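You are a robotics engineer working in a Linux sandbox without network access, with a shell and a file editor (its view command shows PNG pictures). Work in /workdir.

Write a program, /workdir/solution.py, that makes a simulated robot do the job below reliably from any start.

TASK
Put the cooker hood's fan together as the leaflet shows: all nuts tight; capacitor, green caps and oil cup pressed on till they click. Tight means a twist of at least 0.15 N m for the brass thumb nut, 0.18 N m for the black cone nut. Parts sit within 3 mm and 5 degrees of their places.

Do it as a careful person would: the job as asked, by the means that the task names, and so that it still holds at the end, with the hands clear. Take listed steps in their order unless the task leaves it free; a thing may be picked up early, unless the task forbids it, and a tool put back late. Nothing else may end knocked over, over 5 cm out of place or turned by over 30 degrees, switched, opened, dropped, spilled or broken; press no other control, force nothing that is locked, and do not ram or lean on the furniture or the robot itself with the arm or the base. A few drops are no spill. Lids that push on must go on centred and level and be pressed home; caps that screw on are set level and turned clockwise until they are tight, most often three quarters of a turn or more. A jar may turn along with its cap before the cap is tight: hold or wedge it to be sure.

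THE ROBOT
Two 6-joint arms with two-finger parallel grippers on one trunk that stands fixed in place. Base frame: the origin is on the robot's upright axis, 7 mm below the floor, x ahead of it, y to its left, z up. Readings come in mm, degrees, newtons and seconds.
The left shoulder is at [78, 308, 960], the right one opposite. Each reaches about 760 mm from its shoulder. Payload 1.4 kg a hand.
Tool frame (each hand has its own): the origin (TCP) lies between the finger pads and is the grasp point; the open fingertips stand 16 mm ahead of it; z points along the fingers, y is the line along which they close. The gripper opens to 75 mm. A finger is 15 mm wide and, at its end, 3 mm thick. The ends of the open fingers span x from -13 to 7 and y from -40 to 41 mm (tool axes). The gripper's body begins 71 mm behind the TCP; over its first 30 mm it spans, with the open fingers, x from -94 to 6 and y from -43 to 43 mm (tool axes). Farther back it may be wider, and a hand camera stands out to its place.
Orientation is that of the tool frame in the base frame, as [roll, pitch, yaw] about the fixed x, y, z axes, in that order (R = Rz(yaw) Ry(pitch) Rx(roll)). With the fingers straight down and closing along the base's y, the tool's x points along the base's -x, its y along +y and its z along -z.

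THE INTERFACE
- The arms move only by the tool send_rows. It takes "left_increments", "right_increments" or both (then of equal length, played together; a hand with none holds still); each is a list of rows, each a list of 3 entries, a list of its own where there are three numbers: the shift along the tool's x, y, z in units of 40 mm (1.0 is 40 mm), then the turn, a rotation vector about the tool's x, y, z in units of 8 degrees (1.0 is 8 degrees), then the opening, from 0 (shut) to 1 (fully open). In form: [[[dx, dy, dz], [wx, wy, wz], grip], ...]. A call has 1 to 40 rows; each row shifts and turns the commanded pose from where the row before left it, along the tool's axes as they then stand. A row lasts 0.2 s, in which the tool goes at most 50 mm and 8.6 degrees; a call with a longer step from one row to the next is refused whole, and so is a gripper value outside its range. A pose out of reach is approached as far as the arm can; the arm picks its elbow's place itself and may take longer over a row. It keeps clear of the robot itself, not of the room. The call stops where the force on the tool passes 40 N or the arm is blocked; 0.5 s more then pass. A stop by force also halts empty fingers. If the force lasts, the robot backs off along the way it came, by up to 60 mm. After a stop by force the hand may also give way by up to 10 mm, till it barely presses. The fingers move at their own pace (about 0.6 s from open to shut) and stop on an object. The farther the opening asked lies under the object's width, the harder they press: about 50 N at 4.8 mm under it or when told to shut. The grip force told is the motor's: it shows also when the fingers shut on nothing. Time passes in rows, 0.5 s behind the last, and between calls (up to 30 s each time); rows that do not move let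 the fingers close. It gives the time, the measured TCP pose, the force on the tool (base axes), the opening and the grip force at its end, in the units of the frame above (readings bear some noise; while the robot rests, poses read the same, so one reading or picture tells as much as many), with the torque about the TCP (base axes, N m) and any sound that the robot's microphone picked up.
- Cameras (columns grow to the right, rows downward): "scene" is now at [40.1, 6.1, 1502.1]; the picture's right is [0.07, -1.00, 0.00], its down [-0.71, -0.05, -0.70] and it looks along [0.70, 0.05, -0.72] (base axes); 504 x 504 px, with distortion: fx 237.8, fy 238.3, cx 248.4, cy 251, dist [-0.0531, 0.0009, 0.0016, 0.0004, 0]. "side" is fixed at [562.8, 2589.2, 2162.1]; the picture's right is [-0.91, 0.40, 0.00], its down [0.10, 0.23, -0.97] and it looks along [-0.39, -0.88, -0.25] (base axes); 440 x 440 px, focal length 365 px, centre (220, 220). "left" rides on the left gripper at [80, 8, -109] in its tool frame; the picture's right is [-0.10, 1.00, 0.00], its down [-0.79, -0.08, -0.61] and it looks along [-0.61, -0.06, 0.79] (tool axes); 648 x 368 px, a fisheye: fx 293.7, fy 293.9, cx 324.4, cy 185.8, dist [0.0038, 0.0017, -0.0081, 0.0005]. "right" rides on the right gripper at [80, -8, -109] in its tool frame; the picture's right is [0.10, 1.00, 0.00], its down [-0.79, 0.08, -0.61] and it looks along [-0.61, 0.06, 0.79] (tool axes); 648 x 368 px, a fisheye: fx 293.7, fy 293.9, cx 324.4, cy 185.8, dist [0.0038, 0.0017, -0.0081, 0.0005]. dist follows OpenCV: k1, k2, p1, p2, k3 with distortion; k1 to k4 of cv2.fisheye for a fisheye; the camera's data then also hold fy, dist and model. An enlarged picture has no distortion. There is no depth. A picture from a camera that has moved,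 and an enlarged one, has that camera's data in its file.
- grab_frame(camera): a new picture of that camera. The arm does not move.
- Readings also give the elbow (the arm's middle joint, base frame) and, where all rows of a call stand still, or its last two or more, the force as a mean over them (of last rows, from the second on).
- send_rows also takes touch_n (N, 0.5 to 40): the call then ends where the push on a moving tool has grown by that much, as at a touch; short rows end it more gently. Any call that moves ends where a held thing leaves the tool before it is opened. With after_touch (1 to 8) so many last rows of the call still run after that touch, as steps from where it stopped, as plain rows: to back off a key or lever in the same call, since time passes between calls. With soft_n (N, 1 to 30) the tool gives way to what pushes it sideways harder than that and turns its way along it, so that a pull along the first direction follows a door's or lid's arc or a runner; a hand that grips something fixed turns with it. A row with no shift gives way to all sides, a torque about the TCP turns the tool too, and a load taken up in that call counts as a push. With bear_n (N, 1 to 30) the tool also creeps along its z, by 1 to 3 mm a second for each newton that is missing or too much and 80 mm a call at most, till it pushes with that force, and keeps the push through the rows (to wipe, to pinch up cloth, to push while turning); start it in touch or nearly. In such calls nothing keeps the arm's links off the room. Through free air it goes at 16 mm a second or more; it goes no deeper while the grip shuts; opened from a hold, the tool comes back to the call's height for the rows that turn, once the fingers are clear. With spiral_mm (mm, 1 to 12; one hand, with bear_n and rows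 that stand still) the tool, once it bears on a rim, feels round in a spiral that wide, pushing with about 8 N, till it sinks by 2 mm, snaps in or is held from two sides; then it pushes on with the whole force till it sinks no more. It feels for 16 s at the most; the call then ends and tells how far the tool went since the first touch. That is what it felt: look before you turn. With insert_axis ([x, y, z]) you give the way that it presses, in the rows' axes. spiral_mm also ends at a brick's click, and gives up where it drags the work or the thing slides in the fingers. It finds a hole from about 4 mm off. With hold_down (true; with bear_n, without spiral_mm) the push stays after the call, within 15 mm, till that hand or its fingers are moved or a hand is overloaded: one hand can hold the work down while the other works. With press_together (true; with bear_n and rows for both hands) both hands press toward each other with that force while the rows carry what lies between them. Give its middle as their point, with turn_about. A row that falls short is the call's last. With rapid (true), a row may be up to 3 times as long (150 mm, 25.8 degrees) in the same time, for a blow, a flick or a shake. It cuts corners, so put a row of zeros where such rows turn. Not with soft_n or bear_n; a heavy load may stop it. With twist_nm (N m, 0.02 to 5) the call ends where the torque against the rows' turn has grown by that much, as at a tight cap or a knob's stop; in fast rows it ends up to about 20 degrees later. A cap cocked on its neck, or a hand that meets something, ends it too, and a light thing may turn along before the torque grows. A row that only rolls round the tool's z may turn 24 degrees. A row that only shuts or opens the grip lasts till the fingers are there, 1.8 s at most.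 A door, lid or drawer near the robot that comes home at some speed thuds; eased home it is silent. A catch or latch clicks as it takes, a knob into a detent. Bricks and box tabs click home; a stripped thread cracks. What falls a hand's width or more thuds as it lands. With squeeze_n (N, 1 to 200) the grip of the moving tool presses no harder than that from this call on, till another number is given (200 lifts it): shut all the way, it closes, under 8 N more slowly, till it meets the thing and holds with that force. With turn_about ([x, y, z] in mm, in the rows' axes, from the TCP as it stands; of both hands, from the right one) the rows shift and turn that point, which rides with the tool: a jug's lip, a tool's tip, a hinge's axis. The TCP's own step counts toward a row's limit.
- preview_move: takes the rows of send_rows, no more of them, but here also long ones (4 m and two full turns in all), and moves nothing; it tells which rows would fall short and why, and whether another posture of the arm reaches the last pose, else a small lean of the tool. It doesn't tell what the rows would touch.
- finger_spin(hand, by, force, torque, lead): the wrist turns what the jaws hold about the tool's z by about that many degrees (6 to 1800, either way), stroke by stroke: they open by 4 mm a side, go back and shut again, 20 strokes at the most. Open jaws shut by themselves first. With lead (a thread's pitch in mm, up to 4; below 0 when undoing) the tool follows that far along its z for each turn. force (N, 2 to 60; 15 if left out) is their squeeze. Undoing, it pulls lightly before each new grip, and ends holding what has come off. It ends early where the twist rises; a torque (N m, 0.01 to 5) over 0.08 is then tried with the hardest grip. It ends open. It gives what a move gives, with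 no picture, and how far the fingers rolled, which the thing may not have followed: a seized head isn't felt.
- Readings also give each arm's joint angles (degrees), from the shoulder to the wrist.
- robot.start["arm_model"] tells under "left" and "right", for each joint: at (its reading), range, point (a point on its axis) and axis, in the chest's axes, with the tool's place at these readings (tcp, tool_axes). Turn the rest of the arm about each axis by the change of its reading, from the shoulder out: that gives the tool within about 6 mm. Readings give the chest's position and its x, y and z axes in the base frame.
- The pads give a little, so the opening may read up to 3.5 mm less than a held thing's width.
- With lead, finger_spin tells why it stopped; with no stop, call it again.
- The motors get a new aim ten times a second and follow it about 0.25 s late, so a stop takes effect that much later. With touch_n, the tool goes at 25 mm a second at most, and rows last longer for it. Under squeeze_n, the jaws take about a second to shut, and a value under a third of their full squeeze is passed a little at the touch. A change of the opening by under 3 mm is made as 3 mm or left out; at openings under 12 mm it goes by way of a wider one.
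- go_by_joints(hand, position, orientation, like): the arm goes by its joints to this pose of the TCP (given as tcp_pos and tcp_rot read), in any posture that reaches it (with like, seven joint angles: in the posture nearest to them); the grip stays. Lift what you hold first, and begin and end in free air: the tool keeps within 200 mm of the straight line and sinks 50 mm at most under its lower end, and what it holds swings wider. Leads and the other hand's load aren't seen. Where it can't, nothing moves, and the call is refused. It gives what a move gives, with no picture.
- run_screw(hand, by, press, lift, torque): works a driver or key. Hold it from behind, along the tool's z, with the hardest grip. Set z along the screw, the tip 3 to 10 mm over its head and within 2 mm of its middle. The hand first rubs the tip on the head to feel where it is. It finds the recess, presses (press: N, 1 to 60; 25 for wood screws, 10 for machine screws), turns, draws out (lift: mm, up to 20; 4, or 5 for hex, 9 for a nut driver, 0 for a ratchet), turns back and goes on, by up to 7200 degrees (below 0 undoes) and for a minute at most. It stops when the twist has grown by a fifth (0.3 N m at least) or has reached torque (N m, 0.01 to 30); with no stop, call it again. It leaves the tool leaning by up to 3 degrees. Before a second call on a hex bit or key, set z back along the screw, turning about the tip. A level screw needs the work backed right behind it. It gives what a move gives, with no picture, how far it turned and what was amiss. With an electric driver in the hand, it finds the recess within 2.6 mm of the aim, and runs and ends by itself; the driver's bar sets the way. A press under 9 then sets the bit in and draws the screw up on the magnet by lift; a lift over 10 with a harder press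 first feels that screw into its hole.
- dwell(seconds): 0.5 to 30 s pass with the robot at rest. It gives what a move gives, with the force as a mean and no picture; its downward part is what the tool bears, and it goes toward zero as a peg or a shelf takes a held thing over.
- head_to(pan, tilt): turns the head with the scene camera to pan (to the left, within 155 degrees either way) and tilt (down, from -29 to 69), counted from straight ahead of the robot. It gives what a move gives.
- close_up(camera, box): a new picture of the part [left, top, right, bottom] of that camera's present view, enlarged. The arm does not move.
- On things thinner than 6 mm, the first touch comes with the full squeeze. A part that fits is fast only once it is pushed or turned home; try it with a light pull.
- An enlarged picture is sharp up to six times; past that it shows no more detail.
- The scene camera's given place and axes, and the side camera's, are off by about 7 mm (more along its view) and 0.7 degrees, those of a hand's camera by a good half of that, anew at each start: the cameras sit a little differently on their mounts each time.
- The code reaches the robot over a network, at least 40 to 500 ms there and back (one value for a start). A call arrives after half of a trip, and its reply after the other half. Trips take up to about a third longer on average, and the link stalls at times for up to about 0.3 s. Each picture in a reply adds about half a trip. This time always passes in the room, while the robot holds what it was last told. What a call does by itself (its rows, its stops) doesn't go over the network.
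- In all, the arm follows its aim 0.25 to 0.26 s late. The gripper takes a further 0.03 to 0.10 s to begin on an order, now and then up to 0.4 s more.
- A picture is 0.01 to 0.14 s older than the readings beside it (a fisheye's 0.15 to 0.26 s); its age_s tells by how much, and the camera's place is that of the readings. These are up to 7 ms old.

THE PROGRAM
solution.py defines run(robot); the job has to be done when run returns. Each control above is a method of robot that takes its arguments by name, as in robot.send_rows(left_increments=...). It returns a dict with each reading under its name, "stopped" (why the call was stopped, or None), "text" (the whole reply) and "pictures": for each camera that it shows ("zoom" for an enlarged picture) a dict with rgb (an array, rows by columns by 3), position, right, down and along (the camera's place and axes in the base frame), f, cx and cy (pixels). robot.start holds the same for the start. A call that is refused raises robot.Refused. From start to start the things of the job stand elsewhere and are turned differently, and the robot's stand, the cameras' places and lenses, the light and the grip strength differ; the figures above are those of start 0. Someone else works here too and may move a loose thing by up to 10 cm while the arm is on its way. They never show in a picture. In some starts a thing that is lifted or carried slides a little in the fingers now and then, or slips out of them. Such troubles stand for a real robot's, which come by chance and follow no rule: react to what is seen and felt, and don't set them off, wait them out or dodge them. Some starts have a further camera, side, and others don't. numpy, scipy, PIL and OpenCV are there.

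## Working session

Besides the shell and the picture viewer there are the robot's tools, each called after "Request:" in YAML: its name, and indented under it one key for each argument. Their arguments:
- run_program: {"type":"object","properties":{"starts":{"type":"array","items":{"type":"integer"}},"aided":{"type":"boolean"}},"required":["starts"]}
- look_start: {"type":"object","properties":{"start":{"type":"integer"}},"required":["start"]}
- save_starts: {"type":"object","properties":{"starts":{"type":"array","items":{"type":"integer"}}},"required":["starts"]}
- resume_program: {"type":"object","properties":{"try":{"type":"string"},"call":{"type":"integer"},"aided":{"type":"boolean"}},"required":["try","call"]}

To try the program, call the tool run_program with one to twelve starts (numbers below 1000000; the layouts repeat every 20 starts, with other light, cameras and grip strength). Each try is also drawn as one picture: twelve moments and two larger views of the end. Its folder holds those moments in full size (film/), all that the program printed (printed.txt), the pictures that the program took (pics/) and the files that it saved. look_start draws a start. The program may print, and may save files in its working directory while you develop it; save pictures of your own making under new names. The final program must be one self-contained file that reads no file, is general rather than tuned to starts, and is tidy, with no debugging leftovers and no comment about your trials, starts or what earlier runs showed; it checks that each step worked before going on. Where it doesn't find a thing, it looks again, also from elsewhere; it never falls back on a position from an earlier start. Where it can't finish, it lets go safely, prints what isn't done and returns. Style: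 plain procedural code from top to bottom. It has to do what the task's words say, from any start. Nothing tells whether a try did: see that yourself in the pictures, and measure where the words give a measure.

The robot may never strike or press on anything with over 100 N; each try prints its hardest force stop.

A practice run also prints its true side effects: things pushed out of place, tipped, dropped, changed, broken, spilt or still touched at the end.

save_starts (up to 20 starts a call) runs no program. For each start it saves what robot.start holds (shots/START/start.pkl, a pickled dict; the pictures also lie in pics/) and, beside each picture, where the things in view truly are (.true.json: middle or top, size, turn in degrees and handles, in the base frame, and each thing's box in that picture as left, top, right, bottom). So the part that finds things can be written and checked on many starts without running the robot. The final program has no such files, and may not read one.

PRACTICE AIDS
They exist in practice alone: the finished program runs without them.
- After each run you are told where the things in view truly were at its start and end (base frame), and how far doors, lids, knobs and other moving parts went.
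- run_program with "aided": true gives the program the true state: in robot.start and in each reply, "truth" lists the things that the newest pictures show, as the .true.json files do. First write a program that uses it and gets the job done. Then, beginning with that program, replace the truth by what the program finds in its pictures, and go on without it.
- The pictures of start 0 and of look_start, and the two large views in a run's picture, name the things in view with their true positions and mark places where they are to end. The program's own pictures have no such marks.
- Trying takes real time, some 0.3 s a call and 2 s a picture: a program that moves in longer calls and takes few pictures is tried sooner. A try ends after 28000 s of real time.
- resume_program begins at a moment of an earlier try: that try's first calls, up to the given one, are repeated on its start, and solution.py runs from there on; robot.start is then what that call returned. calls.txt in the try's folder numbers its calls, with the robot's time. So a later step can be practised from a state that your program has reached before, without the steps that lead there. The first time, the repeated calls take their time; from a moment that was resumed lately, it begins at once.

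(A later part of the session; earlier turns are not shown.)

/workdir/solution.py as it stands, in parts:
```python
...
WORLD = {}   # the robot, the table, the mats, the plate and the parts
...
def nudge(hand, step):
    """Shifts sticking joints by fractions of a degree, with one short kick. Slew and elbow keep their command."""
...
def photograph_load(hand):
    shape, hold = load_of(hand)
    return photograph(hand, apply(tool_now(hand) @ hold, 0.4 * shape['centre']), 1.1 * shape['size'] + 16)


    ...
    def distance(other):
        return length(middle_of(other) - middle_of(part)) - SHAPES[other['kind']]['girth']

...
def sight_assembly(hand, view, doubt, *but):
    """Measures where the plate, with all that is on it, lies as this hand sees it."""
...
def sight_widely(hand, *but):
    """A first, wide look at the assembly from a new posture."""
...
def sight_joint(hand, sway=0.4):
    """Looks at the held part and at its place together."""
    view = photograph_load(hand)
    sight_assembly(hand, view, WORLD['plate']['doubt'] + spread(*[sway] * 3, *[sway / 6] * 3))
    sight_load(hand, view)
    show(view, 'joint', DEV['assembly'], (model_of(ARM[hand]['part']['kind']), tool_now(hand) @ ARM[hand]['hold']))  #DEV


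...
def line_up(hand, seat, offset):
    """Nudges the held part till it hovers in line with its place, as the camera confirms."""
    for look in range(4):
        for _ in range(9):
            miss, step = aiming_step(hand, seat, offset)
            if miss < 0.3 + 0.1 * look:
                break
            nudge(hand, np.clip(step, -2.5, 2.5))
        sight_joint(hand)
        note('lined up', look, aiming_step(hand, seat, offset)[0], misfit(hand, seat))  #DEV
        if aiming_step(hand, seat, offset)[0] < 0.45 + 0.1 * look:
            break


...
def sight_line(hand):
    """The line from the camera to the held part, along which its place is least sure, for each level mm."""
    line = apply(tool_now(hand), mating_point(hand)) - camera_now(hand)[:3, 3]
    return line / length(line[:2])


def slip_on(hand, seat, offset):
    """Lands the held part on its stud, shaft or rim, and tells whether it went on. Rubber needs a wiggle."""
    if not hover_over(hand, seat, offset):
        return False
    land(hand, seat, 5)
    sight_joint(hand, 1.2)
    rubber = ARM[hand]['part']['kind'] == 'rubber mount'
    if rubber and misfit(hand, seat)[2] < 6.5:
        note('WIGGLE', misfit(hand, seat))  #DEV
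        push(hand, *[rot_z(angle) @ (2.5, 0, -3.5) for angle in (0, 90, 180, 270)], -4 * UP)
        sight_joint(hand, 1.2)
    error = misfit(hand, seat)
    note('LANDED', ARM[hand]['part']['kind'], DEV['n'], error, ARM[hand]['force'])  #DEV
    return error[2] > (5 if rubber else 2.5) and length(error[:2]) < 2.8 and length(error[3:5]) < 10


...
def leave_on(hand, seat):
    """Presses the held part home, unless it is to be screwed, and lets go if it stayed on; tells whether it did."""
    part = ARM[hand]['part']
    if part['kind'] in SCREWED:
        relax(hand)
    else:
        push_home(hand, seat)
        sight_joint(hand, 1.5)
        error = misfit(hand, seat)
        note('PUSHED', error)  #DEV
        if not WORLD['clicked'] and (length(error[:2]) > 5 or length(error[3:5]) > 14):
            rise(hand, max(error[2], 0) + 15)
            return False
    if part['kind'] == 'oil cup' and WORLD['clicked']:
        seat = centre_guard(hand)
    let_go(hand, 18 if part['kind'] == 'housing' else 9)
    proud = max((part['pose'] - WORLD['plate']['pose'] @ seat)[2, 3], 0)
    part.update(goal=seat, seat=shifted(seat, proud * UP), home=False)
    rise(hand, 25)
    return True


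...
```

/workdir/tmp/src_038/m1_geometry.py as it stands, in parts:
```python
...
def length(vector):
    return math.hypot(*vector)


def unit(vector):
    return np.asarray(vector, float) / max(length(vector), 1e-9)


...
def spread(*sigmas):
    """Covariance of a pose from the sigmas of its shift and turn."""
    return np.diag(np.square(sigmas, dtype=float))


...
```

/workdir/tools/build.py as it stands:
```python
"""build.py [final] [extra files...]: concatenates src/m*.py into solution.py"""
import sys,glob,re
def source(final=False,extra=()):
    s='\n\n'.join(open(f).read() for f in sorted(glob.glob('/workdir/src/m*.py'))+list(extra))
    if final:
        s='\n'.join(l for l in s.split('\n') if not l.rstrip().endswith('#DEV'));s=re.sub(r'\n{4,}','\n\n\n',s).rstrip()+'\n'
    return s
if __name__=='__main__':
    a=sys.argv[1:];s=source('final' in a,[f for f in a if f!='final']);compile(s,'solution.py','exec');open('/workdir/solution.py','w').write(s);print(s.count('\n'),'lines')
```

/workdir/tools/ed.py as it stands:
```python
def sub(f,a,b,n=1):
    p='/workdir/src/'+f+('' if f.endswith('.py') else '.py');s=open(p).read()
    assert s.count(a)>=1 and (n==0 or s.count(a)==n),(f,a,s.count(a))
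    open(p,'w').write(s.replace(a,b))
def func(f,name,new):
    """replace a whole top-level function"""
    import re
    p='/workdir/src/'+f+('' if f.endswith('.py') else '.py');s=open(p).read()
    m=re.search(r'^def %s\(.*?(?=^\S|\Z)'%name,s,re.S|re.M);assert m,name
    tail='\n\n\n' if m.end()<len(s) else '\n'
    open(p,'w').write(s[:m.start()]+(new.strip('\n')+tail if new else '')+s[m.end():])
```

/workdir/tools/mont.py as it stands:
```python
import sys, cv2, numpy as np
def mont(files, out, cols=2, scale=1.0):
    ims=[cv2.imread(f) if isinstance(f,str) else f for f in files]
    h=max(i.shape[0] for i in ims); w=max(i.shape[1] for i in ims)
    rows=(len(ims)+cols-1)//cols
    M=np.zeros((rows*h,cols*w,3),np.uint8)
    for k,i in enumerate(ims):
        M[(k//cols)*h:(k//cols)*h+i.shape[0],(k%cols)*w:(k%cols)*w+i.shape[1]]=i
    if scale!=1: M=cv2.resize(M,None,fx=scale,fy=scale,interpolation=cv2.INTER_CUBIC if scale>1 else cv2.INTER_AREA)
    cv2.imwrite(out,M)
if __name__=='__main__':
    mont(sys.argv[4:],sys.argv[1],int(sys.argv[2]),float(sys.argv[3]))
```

```bash
cd /workdir && sed -n 1,175p src/m8_handle.py
```

```text
# ------------------------------------------------------ picking and setting down

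# For each kind: the width that is gripped, the height of the pads on the part,
# the least height of the fingertips, and the squeeze in newtons.
GRIPS = {'capacitor': (18, 20, 14, 200), 'rubber mount': (20, 6, 2, 12), 'motor': (52, 18, 9, 200),
         'thumb nut': (22, 12.5, 4, 200), 'spacer': (18, 6, 2, 30), 'impeller': (24, 11, 6.6, 200),
         'cone nut': (27.5, 8, 2, 200), 'housing': (3, 116, 111.6, 200), 'green cap': (16, 9, 2.5, 30),
         'grease guard': (36, 35, 31.1, 200), 'oil cup': (46, 13, 4, 30)}
COLLAR_RADIUS = 51.5
AZIMUTHS = range(0, 360, 15)
UPRIGHT_TILTS = (12, 18, 6, 24, 0, 30, 36, 42, 48, 54, -12, -24, -36)


def is_endwise(kind, grasp):
    """A grasp is its azimuth, its tilt and a side: of the housing's collar, or of another part's two ends."""
    return kind != 'housing' and grasp[2] != 0


def facing(kind, grasp):
    return rot_z(grasp[0]) @ rot_x(90 * grasp[2] * is_endwise(kind, grasp))


def grasp_pose(kind, grasp):
    """The tool's pose in the part's frame."""
    _, tilt, side = grasp
    _, height, floor, _ = GRIPS[kind]
    axes = facing(kind, grasp) @ rot_y(-tilt) @ FINGERS_DOWN
    if is_endwise(kind, grasp):
        return pose(axes, SHAPES[kind]['centre'] - axes @ PAD)
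    tips = 6 * abs(axes[2, 2]) + 6.3 * abs(axes[2, 0])
    if abs(tilt) < 70:
        height = max(height, floor + tips)
    elif abs(tilt) > 110:
        height = min(height, SHAPES[kind]['height'] - 2 - tips)
    return pose(axes, height * UP + side * COLLAR_RADIUS * axes[:, 1] - axes @ PAD)


def grip_width(kind, grasp):
    if is_endwise(kind, grasp):
        return SHAPES[kind]['height']
    return 32 if kind == 'capacitor' and grasp[0] % 180 else GRIPS[kind][0]


def open_width(kind, grasp):
    return grip_width(kind, grasp) + (20 if kind == 'housing' else 12)


def posture_cost(hand, tools, width, points, least=3.5):
    """How awkward these poses of the tool are, or None where one is out of reach or touches something."""
    joints = list(itertools.takewhile(lambda q: q is not None, (joints_for(hand, tool, 1) for tool in tools)))
    if len(joints) < len(tools):
        return None
    if min(clearance(tool, width, points) for tool in tools) < least:
        return None
    gap = min(gap_to_hand(apply(invert(tool), points), width + 4) for tool in tools)
    return 1.5 * max(0, 10 - min(map(room_in_joints, joints))) + 2 * max(0, 8 - gap) + 0.04 * abs(joints[0][5])


def levelled(part):
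    """A round part's frame, spun about its axis so that its y is level."""
    frame = part['pose']
    if part['kind'] in YAW_PERIOD or abs(frame[2, 2]) > 0.997:
        return frame
    return frame @ pose(rot_z(heading(frame[2])))


def picking_pose(kind, frame, grasp):
    """The tool's pose on a loose part, raised or shifted by what the fingertips need; None if that is too much."""
    tool = frame @ grasp_pose(kind, grasp)
    tips = np.vstack([finger_corners(width, side)[:12] for side in (1, -1)
                      for width in (grip_width(kind, grasp), open_width(kind, grasp))])
    by_curved_sides = kind != 'capacitor' and abs(frame[2, 2]) < 0.7 and not is_endwise(kind, grasp)
    highest = min(apply(tool, PAD)[2] + (-1 if by_curved_sides else 4.5), apply(frame, SHAPES[kind]['skin'])[:, 2].max() - 4)
    for rise in np.arange(0, max(highest - apply(tool, tips)[:, 2].min(), 0.1), 0.5):
        for aside in (0, 1, -1):
            moved = shifted(tool, rise * UP + aside * min(3 * rise, 3.5) * np.cross(tool[:3, 1], UP))
            if gap_to_ground(apply(moved, tips)) > 3.6 - WORLD['slack']:
                return moved
    return None


def pick_cost(hand, kind, frame, grasp, points):
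    nominal = frame @ grasp_pose(kind, grasp)
    if abs(nominal[2, 1]) > 0.45 or joints_for(hand, nominal) is None:
        return None
    if is_endwise(kind, grasp) and frame[2, :3] @ facing(kind, grasp)[:, 0] > -0.8:
        return None
    tool = picking_pose(kind, frame, grasp)
    if tool is None:
        return None
    tools = [shifted(tool, rise * UP) for rise in (0, 12, 28)]
    cost = posture_cost(hand, tools, open_width(kind, grasp), points, (2.3 if kind in BIG_KINDS else 3.5) - WORLD['slack'])
    return cost and (cost + 2 * length((tool - nominal)[:3, 3]) + 0.3 * abs(angle_between(tool[:3, 0], UP) - 102)
                     + 15 * abs(tool[2, 1]) + 10 * is_endwise(kind, grasp))


def grasps_of(kind, tilts):
    azimuths = range(0, 360, 90) if kind == 'capacitor' else AZIMUTHS
    sides = (1, -1) if kind == 'housing' else (0,)
    endwise = itertools.product((0, 90, 180, 270), [tilt for tilt in tilts if tilt > 0], (1, -1))
    return list(itertools.product(azimuths, tilts, sides)) + list(endwise) * (90 in tilts)


def picks(hand, part, frame, tilts, *but):
    """The grasps with which this hand can take a part that lies at frame, the best first."""
    points = obstacles(*but, *[part] * (part['kind'] not in BIG_KINDS), near=frame[:3, 3])
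    costs = [(pick_cost(hand, part['kind'], frame, grasp, points), grasp) for grasp in grasps_of(part['kind'], tilts)]
    return sorted(item for item in costs if item[0] is not None)


def sight_part(hand, part, extra):
    """Refines a loose part's pose from where the hand is now; tells whether it is there."""
    kind = part['kind']
    view, blockers = photograph(hand, middle_of(part), SHAPES[kind]['size'] + 12), blockers_for(hand, part)
    found = fit(view, model_of(kind), part['pose'], part['doubt'] + extra, blockers, widths=(7, 4, 2.5, 1.5, 1))
    note('sight part', view['n'], found['score'], difference(found['pose'], part['pose']))  #DEV
    show(view, 'part %.2f' % found['score'], (model_of(kind), found['pose'], blockers))  #DEV
    if found['score'] < least_score(kind) - 0.08:
        return False
    part['pose'], part['doubt'] = found['pose'], found['doubt']
    return True


def in_base_axes(tool, doubt):
    axes = np.kron(np.eye(2), tool[:3, :3])
    return axes @ doubt @ axes.T


def sight_load(hand, view):
    """Measures how the part sits in the fingers, where it may have slid or turned."""
    arm = ARM[hand]
    tool, model = tool_now(hand), model_of(arm['part']['kind'])
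    expected, blockers = tool @ arm['hold'], blockers_for(hand)[:-1]
    found = fit(view, model, expected, in_base_axes(tool, spread(0.6, 0.4, 0.6, 0.6, 1.5, 0.6)), blockers, expected)
    if found['score'] < arm['sharpness'] - 0.08:
        doubt = in_base_axes(tool, spread(3, 0.5, 3, 2, 6, 2))
        guesses = [turned_about(shifted(expected, -drop * UP), apply(tool, PAD), rotation_of(turn * tool[:3, 1]))
                   for drop in np.arange(0, min(0.7 * model[0][0]['height'], 22), 7) for turn in (-16, -8, 0, 8, 16)]
        fits = [fit(view, model, frame, doubt, blockers, widths=(9, 6, 4, 2.5, 1.5, 1)) for frame in guesses]
        best = max(fits, key=lambda other: other['support'])
        found = best if best['score'] > found['score'] + 0.04 else found
    note('load', view['n'], found['score'], difference(invert(tool) @ found['pose'], arm['hold']))  #DEV
    arm['hold'], arm['sharpness'] = invert(tool) @ found['pose'], max(found['score'], arm['sharpness'] - 0.04)
    return found['score'] > 0.35


def photograph_load(hand):
    shape, hold = load_of(hand)
    return photograph(hand, apply(tool_now(hand) @ hold, 0.4 * shape['centre']), 1.1 * shape['size'] + 16)


def is_holding(hand):
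    """Whether the part is still between the fingers. If not, it is taken to lie below them."""
    arm, part = ARM[hand], ARM[hand]['part']
    if part and abs(arm['width'] - arm['held_width']) > min(3.5, 0.6 * arm['held_width']):
        note('LOST', arm['part']['kind'], arm['width'], arm['held_width'])  #DEV
        let_go(hand, 12)
        lowest = apply(part['pose'], SHAPES[part['kind']]['skin'])[:, 2].min()
        part['pose'] = shifted(part['pose'], (levels_near(middle_of(part), 2)[-1] - lowest) * UP)
    return arm['part'] is not None


def close_on(hand, part, width, squeeze):
    """Shuts the jaws on a part, and tells whether they hold something of this width."""
    arm = ARM[hand]
    set_jaws(hand, 0, squeeze)
    note('closed', part['kind'], arm['width'], width)  #DEV
    if not max(0.6, width - 4.5) < arm['width'] < width + 2.5:
        set_jaws(hand, width + 12)
        return False
    hold = invert(tool_now(hand)) @ pose_of(part)
    arm.update(part=part, hold=hold, first_hold=hold, held_width=arm['width'], sharpness=0.75)
    return True
```

```bash
cd /workdir && awk '($2+0>=205 && $2+0<=267)' runs/038_start126/log.txt | grep -v -E "nudge|REPLY" | sed -E 's/ +/ /g' | cut -c1-150 | head -70
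```

```text
 435 206 sight part 79 0.93 [-0.45 0.06 0.89 -0.07 0. -1.99]
 439 209 sight part 80 0.87 [-0.02 -0.16 0.32 0. 0.02 0.08]
 439 209 at grasp [ 0.05 0.14 -0.11 0.05 0.31 0.31]
 443 210 closed rubber mount 17.6 20
 443 211 load 81 0.65 [-0.57 0.2 1.06 0.03 0.29 -0.01]
 446 212 STATE held212 cpu 40.79
 450 214 assembly 82 0.72 [ 0.86 1.16 0.58 -0.03 0.05 0.13]
 450 215 assembly 83 0.41 [ 0.18 -0.14 -0.03 0.01 -0.02 0.01]
 450 215 load 83 0.78 [-0.1 -0.02 0.18 -0.02 0.05 0. ]
 454 217 assembly 84 0.62 [-0.46 -0.47 0.5 0. 0.01 0.02]
 454 217 load 84 0.77 [-0.06 -0.02 0.07 0.03 -0.06 -0.01]
 462 223 assembly 85 0.64 [-0.63 -0.64 0.37 -0.01 0.02 0.03]
 462 223 load 85 0.76 [-0.01 -0. 0.02 0.02 -0.04 -0. ]
 462 223 lined up 0 1.09 [-1.81 0.82 -1.58 -0.19 0.23 0. ]
 470 229 assembly 86 0.59 [-0.17 0.62 0.36 -0.02 0.04 -0.01]
 470 229 load 86 0.77 [-0.01 0.01 0.02 -0.05 -0.02 0.01]
 470 229 lined up 1 0.83 [-1.63 1.46 -2.64 -0.02 0.25 -0. ]
 473 232 assembly 87 0.72 [-0.27 0.44 0.52 0.01 0.02 -0. ]
 473 232 load 87 0.76 [-0. 0. 0. -0. -0.02 0. ]
 473 232 lined up 2 1.43 [-2.15 1.26 -1.88 -0.16 0.33 0. ]
 478 236 assembly 88 0.77 [-0.16 0.14 0.36 -0.01 0.02 -0. ]
 478 236 load 88 0.76 [-0.01 0.01 0.01 -0.09 -0.05 0.02]
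 478 236 lined up 3 1.05 [-0.64 1.44 -1.52 -0.06 0.03 0. ]
 481 238 assembly 89 0.64 [-0.81 0.33 0.37 0.03 0.02 0.01]
 481 238 load 89 0.74 [-0.03 0.02 0.03 -0.05 -0.18 0.01]
 481 238 WIGGLE [ 1.65 -0.3 4.62 -0.6 -0.74 0. ]
 487 240 assembly 90 0.32 [-0.07 0.45 -0.23 0.12 0.16 -0.01]
 487 240 load 90 0.71 [-0.16 0.02 0.21 -0.1 0. 0.02]
 487 240 LANDED rubber mount 90 [-11.32 2.59 4.35 -0.38 2.17 -0. ] [1.2 0.1 4.4]
 490 242 assembly 91 0.58 [-0.56 1.38 0.46 -0.38 0.12 -0.04]
 490 242 load 91 0.77 [ 0.21 -0.01 -0.23 0.01 0.39 -0. ]
 493 244 assembly 92 0.68 [ 0.51 -1.32 0.87 -0.02 -0.18 0.02]
 493 244 load 92 0.77 [ 0.03 0.01 -0.04 0. -0. -0. ]
 501 250 assembly 93 0.52 [ 0.3 0.14 0.08 0.01 -0.02 -0.01]
 501 250 load 93 0.76 [-0.03 -0.01 0.04 0.03 -0.05 -0.01]
 501 250 lined up 0 0.25 [-3.27 1.93 -4.01 -0.22 0.71 -0. ]
 504 252 assembly 94 0.62 [-1.15 0.04 0.37 -0.01 -0.01 0.02]
 504 252 load 94 0.75 [ 0.03 0.01 -0.03 -0.04 -0.01 0.01]
 504 252 WIGGLE [ 1.25 -0.82 5.77 -1.17 -0.87 0.01]
 510 254 assembly 95 0.41 [-0.67 0.08 0.53 0.07 -0.3 0.02]
 510 254 load 95 0.73 [-0.08 0.01 0.1 -0.04 0.01 0.01]
 510 254 LANDED rubber mount 95 [-12.74 2.32 6.06 -0.92 1.82 -0.01] [0.5 0. 3.9]
 513 256 assembly 96 0.58 [-0.4 0.19 0.37 -0.18 0.02 -0.01]
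 513 256 load 96 0.77 [ 0.09 0. -0.1 -0.01 0.12 0. ]
 516 258 assembly 97 0.71 [ 0.97 0.23 0.85 0.02 -0.14 -0.02]
 516 258 load 97 0.78 [ 0.04 -0. -0.06 0.01 0.01 -0. ]
 518 260 assembly 98 0.7 [-0.14 0.55 0.49 0.02 -0.09 -0. ]
 518 260 load 98 0.78 [ 0. 0.01 -0. -0.04 0. 0.01]
 518 260 lined up 0 0.63 [-1.61 1.05 -2.95 -0.25 0.2 -0. ]
 522 263 assembly 99 0.69 [ 0.28 0.28 -0.2 -0.02 0.04 -0.01]
 522 263 load 99 0.77 [-0. -0.01 0. 0.03 -0.01 -0.01]
 522 263 lined up 1 0.28 [-1.14 0.8 -2.93 -0.48 0.21 -0.01]
 525 265 assembly 100 0.51 [-0.21 -0.03 -0.16 -0.06 0. 0. ]
 525 265 load 100 0.75 [-0.02 0.01 0.01 -0.06 -0.23 0.01]
 525 265 LANDED rubber mount 100 [ 3.97 -2.14 7.03 -1.44 -1.25 0. ] [-1.6 0.9 2.7]
 528 267 assembly 101 0.67 [-0.39 -1.01 0.47 -0.04 -0.03 0.03]
 528 267 load 101 0.78 [-0. 0.01 0. -0.05 -0.01 0.01]
```

```bash
cd /workdir && cd runs/038_start126 && python3 ../../tools/mont.py /workdir/tmp/m.jpg 3 0.8 v082.jpg v088.jpg v089.jpg v090.jpg v099.jpg v100.jpg
```

```text
(no output)
```

View /workdir/tmp/m.jpg

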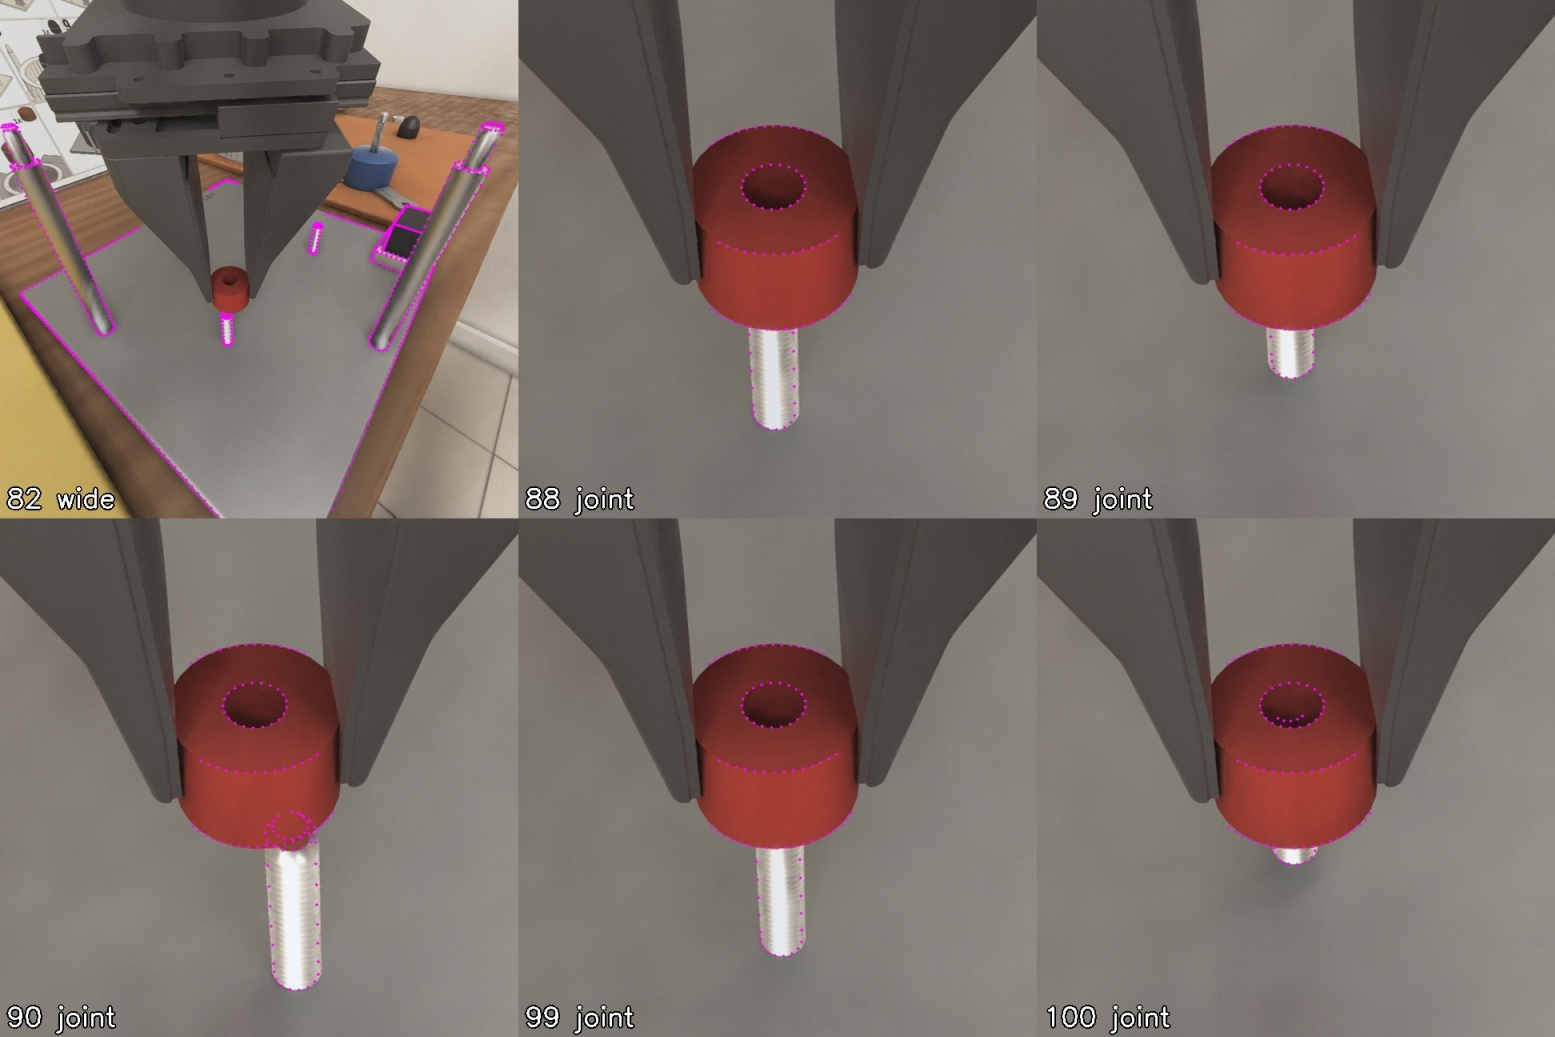

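```bash
cd /workdir && cat > /tmp/drift.py <<'E'
import re,glob,numpy as np,collections,sys
res=collections.defaultdict(list)
for f in sorted(glob.glob('runs/%s*/log.txt'%sys.argv[1])):
    L=[l for l in open(f)]
    acc=np.zeros(3);n=0;first=True
    for i,l in enumerate(L):
        m=re.match(r' *\d+ +\d+ assembly (\d+) ([\d.]+) \[(.*?)\]',l)
        if m:
            nxt=L[i+1] if i+1<len(L) else ''
            v=np.array(m.group(3).split(),float)[:3]
            if ' load %s '%m.group(1) in nxt:
                if float(m.group(2))>0.35: acc+=v;n+=1
            else: acc=np.zeros(3);n=0;first=True
        m=re.match(r' *\d+ +\d+ (WIGGLE|LANDED ([a-z ]+?) \d+) \[(.*?)\]',l)
        if m and first:
            first=False
            e=np.array(m.group(3).split(),float)
            res[m.group(2) or 'rubber mount'].append(np.r_[n,acc,e[:3]])
np.set_printoptions(precision=2,suppress=True,linewidth=150)
for k,v in res.items():
    v=np.array(v);print(k,len(v),'mean',v.mean(0),'sd',v.std(0))
    if k in('rubber mount','thumb nut'): print(v[np.argsort(v[:,3])][:,[3,6]].T)
E
python3 /tmp/drift.py 038; grep -n "def fit" -A42 src/m5_vision.py; grep -n "def spread" -A4 src/*.py; grep -n "STUDS\|thread" src/m2_shapes.py
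```

```text
capacitor 13 mean [ 5.77 -1.43 -0.16 -2.46  3.66  2.28  0.28] sd [0.89 0.87 1.35 2.11 9.05 5.38 3.27]
rubber mount 35 mean [ 5.6  -1.06  0.09 -0.26  0.63 -0.05  4.75] sd [1.52 1.29 0.88 1.31 0.81 0.76 2.29]
[[-3.04 -2.4  -2.36 -2.12 -1.5  -1.46 -1.19 -1.09 -0.94 -0.83 -0.79 -0.78 -0.78 -0.78 -0.69 -0.27 -0.26 -0.16 -0.11 -0.09  0.    0.01  0.09  0.09
   0.15  0.23  0.23  0.29  0.54  0.54  0.77  1.48  2.45  2.45  3.21]
 [ 6.27  2.23  1.75  9.06  6.75  2.68  3.12  3.37  3.32  8.    2.93  3.9   3.11  2.98  7.35  3.51  2.44  9.29  2.4   4.36  2.51  7.65  4.09  3.59
  11.72  3.81  3.29  4.54  4.48  5.06  6.81  4.3   5.27  4.62  5.73]]
motor 9 mean [ 4.78 -0.56 -0.04 -1.02  0.74  0.24  9.64] sd [0.92 0.78 0.84 0.2  0.12 0.51 1.64]
thumb nut 25 mean [ 4.84 -1.07 -0.23 -0.47  0.24 -0.22  2.89] sd [0.88 0.88 0.93 0.87 0.49 0.38 0.67]
[[-1.8  -1.44 -1.43 -1.25 -1.17 -1.12 -1.11 -0.95 -0.9  -0.81 -0.75 -0.68 -0.61 -0.59 -0.5  -0.38 -0.2  -0.19 -0.09 -0.07  0.24  0.24  0.51  1.11
   2.31]
 [ 3.77  2.43  2.78  3.29  1.87  2.12  2.87  3.09  3.77  3.76  2.8   2.03  2.53  3.11  2.47  2.74  2.59  2.94  2.55  3.25  2.54  2.41  2.32  3.09
   5.08]]
spacer 7 mean [ 4.57 -0.35 -0.17 -0.89  0.8   0.39  8.14] sd [0.73 0.99 0.62 0.48 0.24 0.5  3.1 ]
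impeller 7 mean [ 4.86 -0.82 -0.23 -0.73  0.57  0.13  9.76] sd [0.99 0.69 0.72 0.57 0.22 0.37 1.14]
cone nut 7 mean [ 5.29 -1.37 -0.22 -0.98  0.29  0.32  1.37] sd [0.45 0.67 0.81 0.29 0.34 0.38 0.53]
housing 8 mean [  4.38   0.33   0.31  -0.45   4.48  -0.76 -12.83] sd [ 1.11  1.09  1.3   1.47  6.96  2.09 40.8 ]
green cap 18 mean [ 4.94 -0.51  0.08 -0.7   0.43 -0.28  8.92] sd [0.91 0.71 0.81 0.62 0.52 0.36 0.99]
grease guard 6 mean [ 5.   -0.79  0.18 -0.83  0.69  0.03  6.83] sd [0.82 0.55 0.27 0.57 0.76 0.37 0.38]
oil cup 6 mean [ 5.5  -1.11  0.28 -1.61  0.06 -0.2   8.95] sd [1.12 1.17 0.17 0.92 1.07 0.86 4.3 ]
217:def fit(view, model, expected, doubt, blockers=(), start=None, widths=(4, 2.5, 1.5, 1.0)):
218-    """Fits a model's pose to the picture's edges, given the expected pose and its covariance.
219-
220-    The result's score is the share of the model's edges that the picture shows.
221-    """
222-    frame = align(view, model, expected, doubt, blockers)[0] if start is None else start
223-    middle = pose(np.eye(3), model[0][0]['centre'])
224-    trust = np.linalg.inv(doubt)
225-    for width in widths:
226-        points, pixels, normals, lengths = outline(view, model, frame, blockers)
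227-        if len(points) < 10:
228-            return {'pose': expected, 'doubt': doubt, 'score': 0.0, 'support': 0.0}
229-        local = apply(invert(frame), points)
230-        offsets, strengths = edges_across(view, pixels, normals, int(3 * width) + 1)
231-        lengths = np.minimum(lengths, 15)
232-        for _ in range(4):
233-            points, pivot = apply(frame, local), (frame @ middle)[:3, 3]
234-            misses = offsets - ((project(view, points) - pixels) * normals).sum(axis=1, keepdims=True)
235-            odds = strengths * np.exp(-0.5 * np.square(misses / width))
236-            total = odds.sum(axis=1)
237-            weights = total / (total + 0.25) * lengths / max(15, lengths.sum() / 80) / width
238-            slopes = np.einsum('ni,nij->nj', normals, pixel_rates(view, points))
239-            slopes = np.c_[slopes, np.radians(np.cross(points - pivot, slopes))]
240-            firmness = slopes.T @ (slopes * weights[:, None]) + trust
241-            pull = slopes.T @ (weights * (odds * misses).sum(axis=1) / (total + 1e-9))
242-            step = np.linalg.solve(firmness, pull + trust @ difference(expected @ middle, frame @ middle))
243-            frame = shifted(turned_about(frame, pivot, rotation_of(step[3:])), step[:3])
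244-    found = (strengths * np.exp(-0.5 * np.square(misses / 1.5))).max(axis=1)
245-    return {'pose': frame, 'doubt': np.linalg.inv(firmness), 'score': found @ lengths / lengths.sum(),
246-            'support': (found - 0.25) @ lengths}
247-
248-
249-def model_of(kind):
250-    return [(SHAPES[kind], np.eye(4))]
251-
252-
253-def blockers_for(hand, *but):
254-    """The solids that may stand between this hand's camera and what it looks at."""
255-    solids = [(SHAPES[thing['kind']], pose_of(thing)) for thing in things(*but)]
256-    solids += [(make_shape([], [((2 - x, 2 - y, 0), (x - 2, y - 2, z - 2.5), 0)], 80), frame)
257-               for frame, (x, y, z) in WORLD['mats']]
258-    load = load_of(hand)
259-    return solids + ([(load[0], tool_now(hand) @ load[1])] if load else [])
src/m1_geometry.py:82:def spread(*sigmas):
src/m1_geometry.py-83-    """Covariance of a pose from the sigmas of its shift and turn."""
src/m1_geometry.py-84-    return np.diag(np.square(sigmas, dtype=float))
src/m1_geometry.py-85-
src/m1_geometry.py-86-
67:STUDS = [tuple(62 * rot_z(angle)[:2, 0]) for angle in STUD_ANGLES]
75:        + [(stud, [(2.65, 12), (2.65, 36.6), (1.9, 37.6), (0, 37.6)]) for stud in STUDS],
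83:        + [(stud, tube(3.8, 11, 0, 4)) for stud in STUDS],
```

```bash
cd /workdir && grep -n "^def unit\|^def length" -A2 src/m1_geometry.py; cat > /tmp/e.py <<'E'
from ed import *
sub('m8b_seat','''    """Looks at the held part and at its place together."""
    view = photograph_load(hand)
    sight_assembly(hand, view, WORLD['plate']['doubt'] + spread(*[sway] * 3, *[sway / 6] * 3))
''','''    """Looks closely at the held part and at its place together. Such a look tells little of the distance."""
    view, depth = photograph_load(hand), np.r_[0.95 * sway * unit(sight_line(hand)), 0, 0, 0]
    sight_assembly(hand, view, WORLD['plate']['doubt'] + spread(*[sway] * 3, *[sway / 6] * 3) - np.outer(depth, depth))
''')
sub('m8b_seat','''            nudge(hand, np.clip(step, -2.5, 2.5))
        sight_joint(hand)
''','''            nudge(hand, np.clip(step, -2.5, 2.5))
        if look == 0:
            sight_widely(hand)
        sight_joint(hand)
''')
sub('m8b_seat',"return error[2] > (5 if rubber else 2.5) and length(error[:2]) < 2.8 and length(error[3:5]) < 10",
"return error[2] > (5.8 if rubber else 2.5) and length(error[:2]) < (4 if rubber else 2.8) and length(error[3:5]) < 10")
sub('m8b_seat','''        if not WORLD['clicked'] and (length(error[:2]) > 5 or length(error[3:5]) > 14):
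''','''        on_tip = part['kind'] == 'rubber mount' and error[2] < 9
        if not WORLD['clicked'] and (on_tip or length(error[:2]) > 5 or length(error[3:5]) > 14):
''')
E
cd tools && PYTHONPATH=.:$PYTHONPATH python3 /tmp/e.py && cd .. && python3 tools/build.py tmp/dv.py && cat tmp/dv.py && wc -l solution.py
```

```text
57:def length(vector):
58-    return math.hypot(*vector)
59-
--
61:def unit(vector):
62-    return np.asarray(vector, float) / max(length(vector), 1e-9)
63-
2629 lines
def save_state(name):
    note('STATE',name,'cpu',time.process_time())
    pickle.dump((ARM,{k:v for k,v in WORLD.items() if k!='robot'},DEV['calls'],DEV['n']),open('state_%s.pkl'%name,'wb'))
def resume(robot,run,name):
    a,w,c,n=pickle.load(open('/workdir/runs/%s/state_%s.pkl'%(run,name),'rb'));ARM.update(a);WORLD.update(w);WORLD['robot']=robot;DEV['calls']=0;DEV['n']=n
def stages(first,last):
    todo=[(k,pl) for k,(places,_,_) in STEPS.items() for pl in places]
    for i in range(first,last+1):
        note('==== STEP',i,todo[i][0]);mount(*todo[i]);save_state(str(i))
def guarded(f):
    try:f()
    except Exception:_note(traceback.format_exc());print('FAILED',traceback.format_exc()[-150:])
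_note=note
def note(*w):
    _note(*w)
    if w and w[0]=='==== STEP':DEV['step_at']=DEV['calls']
    if DEV.get('calls',0)-DEV.get('step_at',100)>DEV.get('limit',450) or DEV.get('calls',0)>2400:raise Exception('dev limit')
_run=run
def run(robot):guarded(lambda:_run(robot))
2629 solution.py
```

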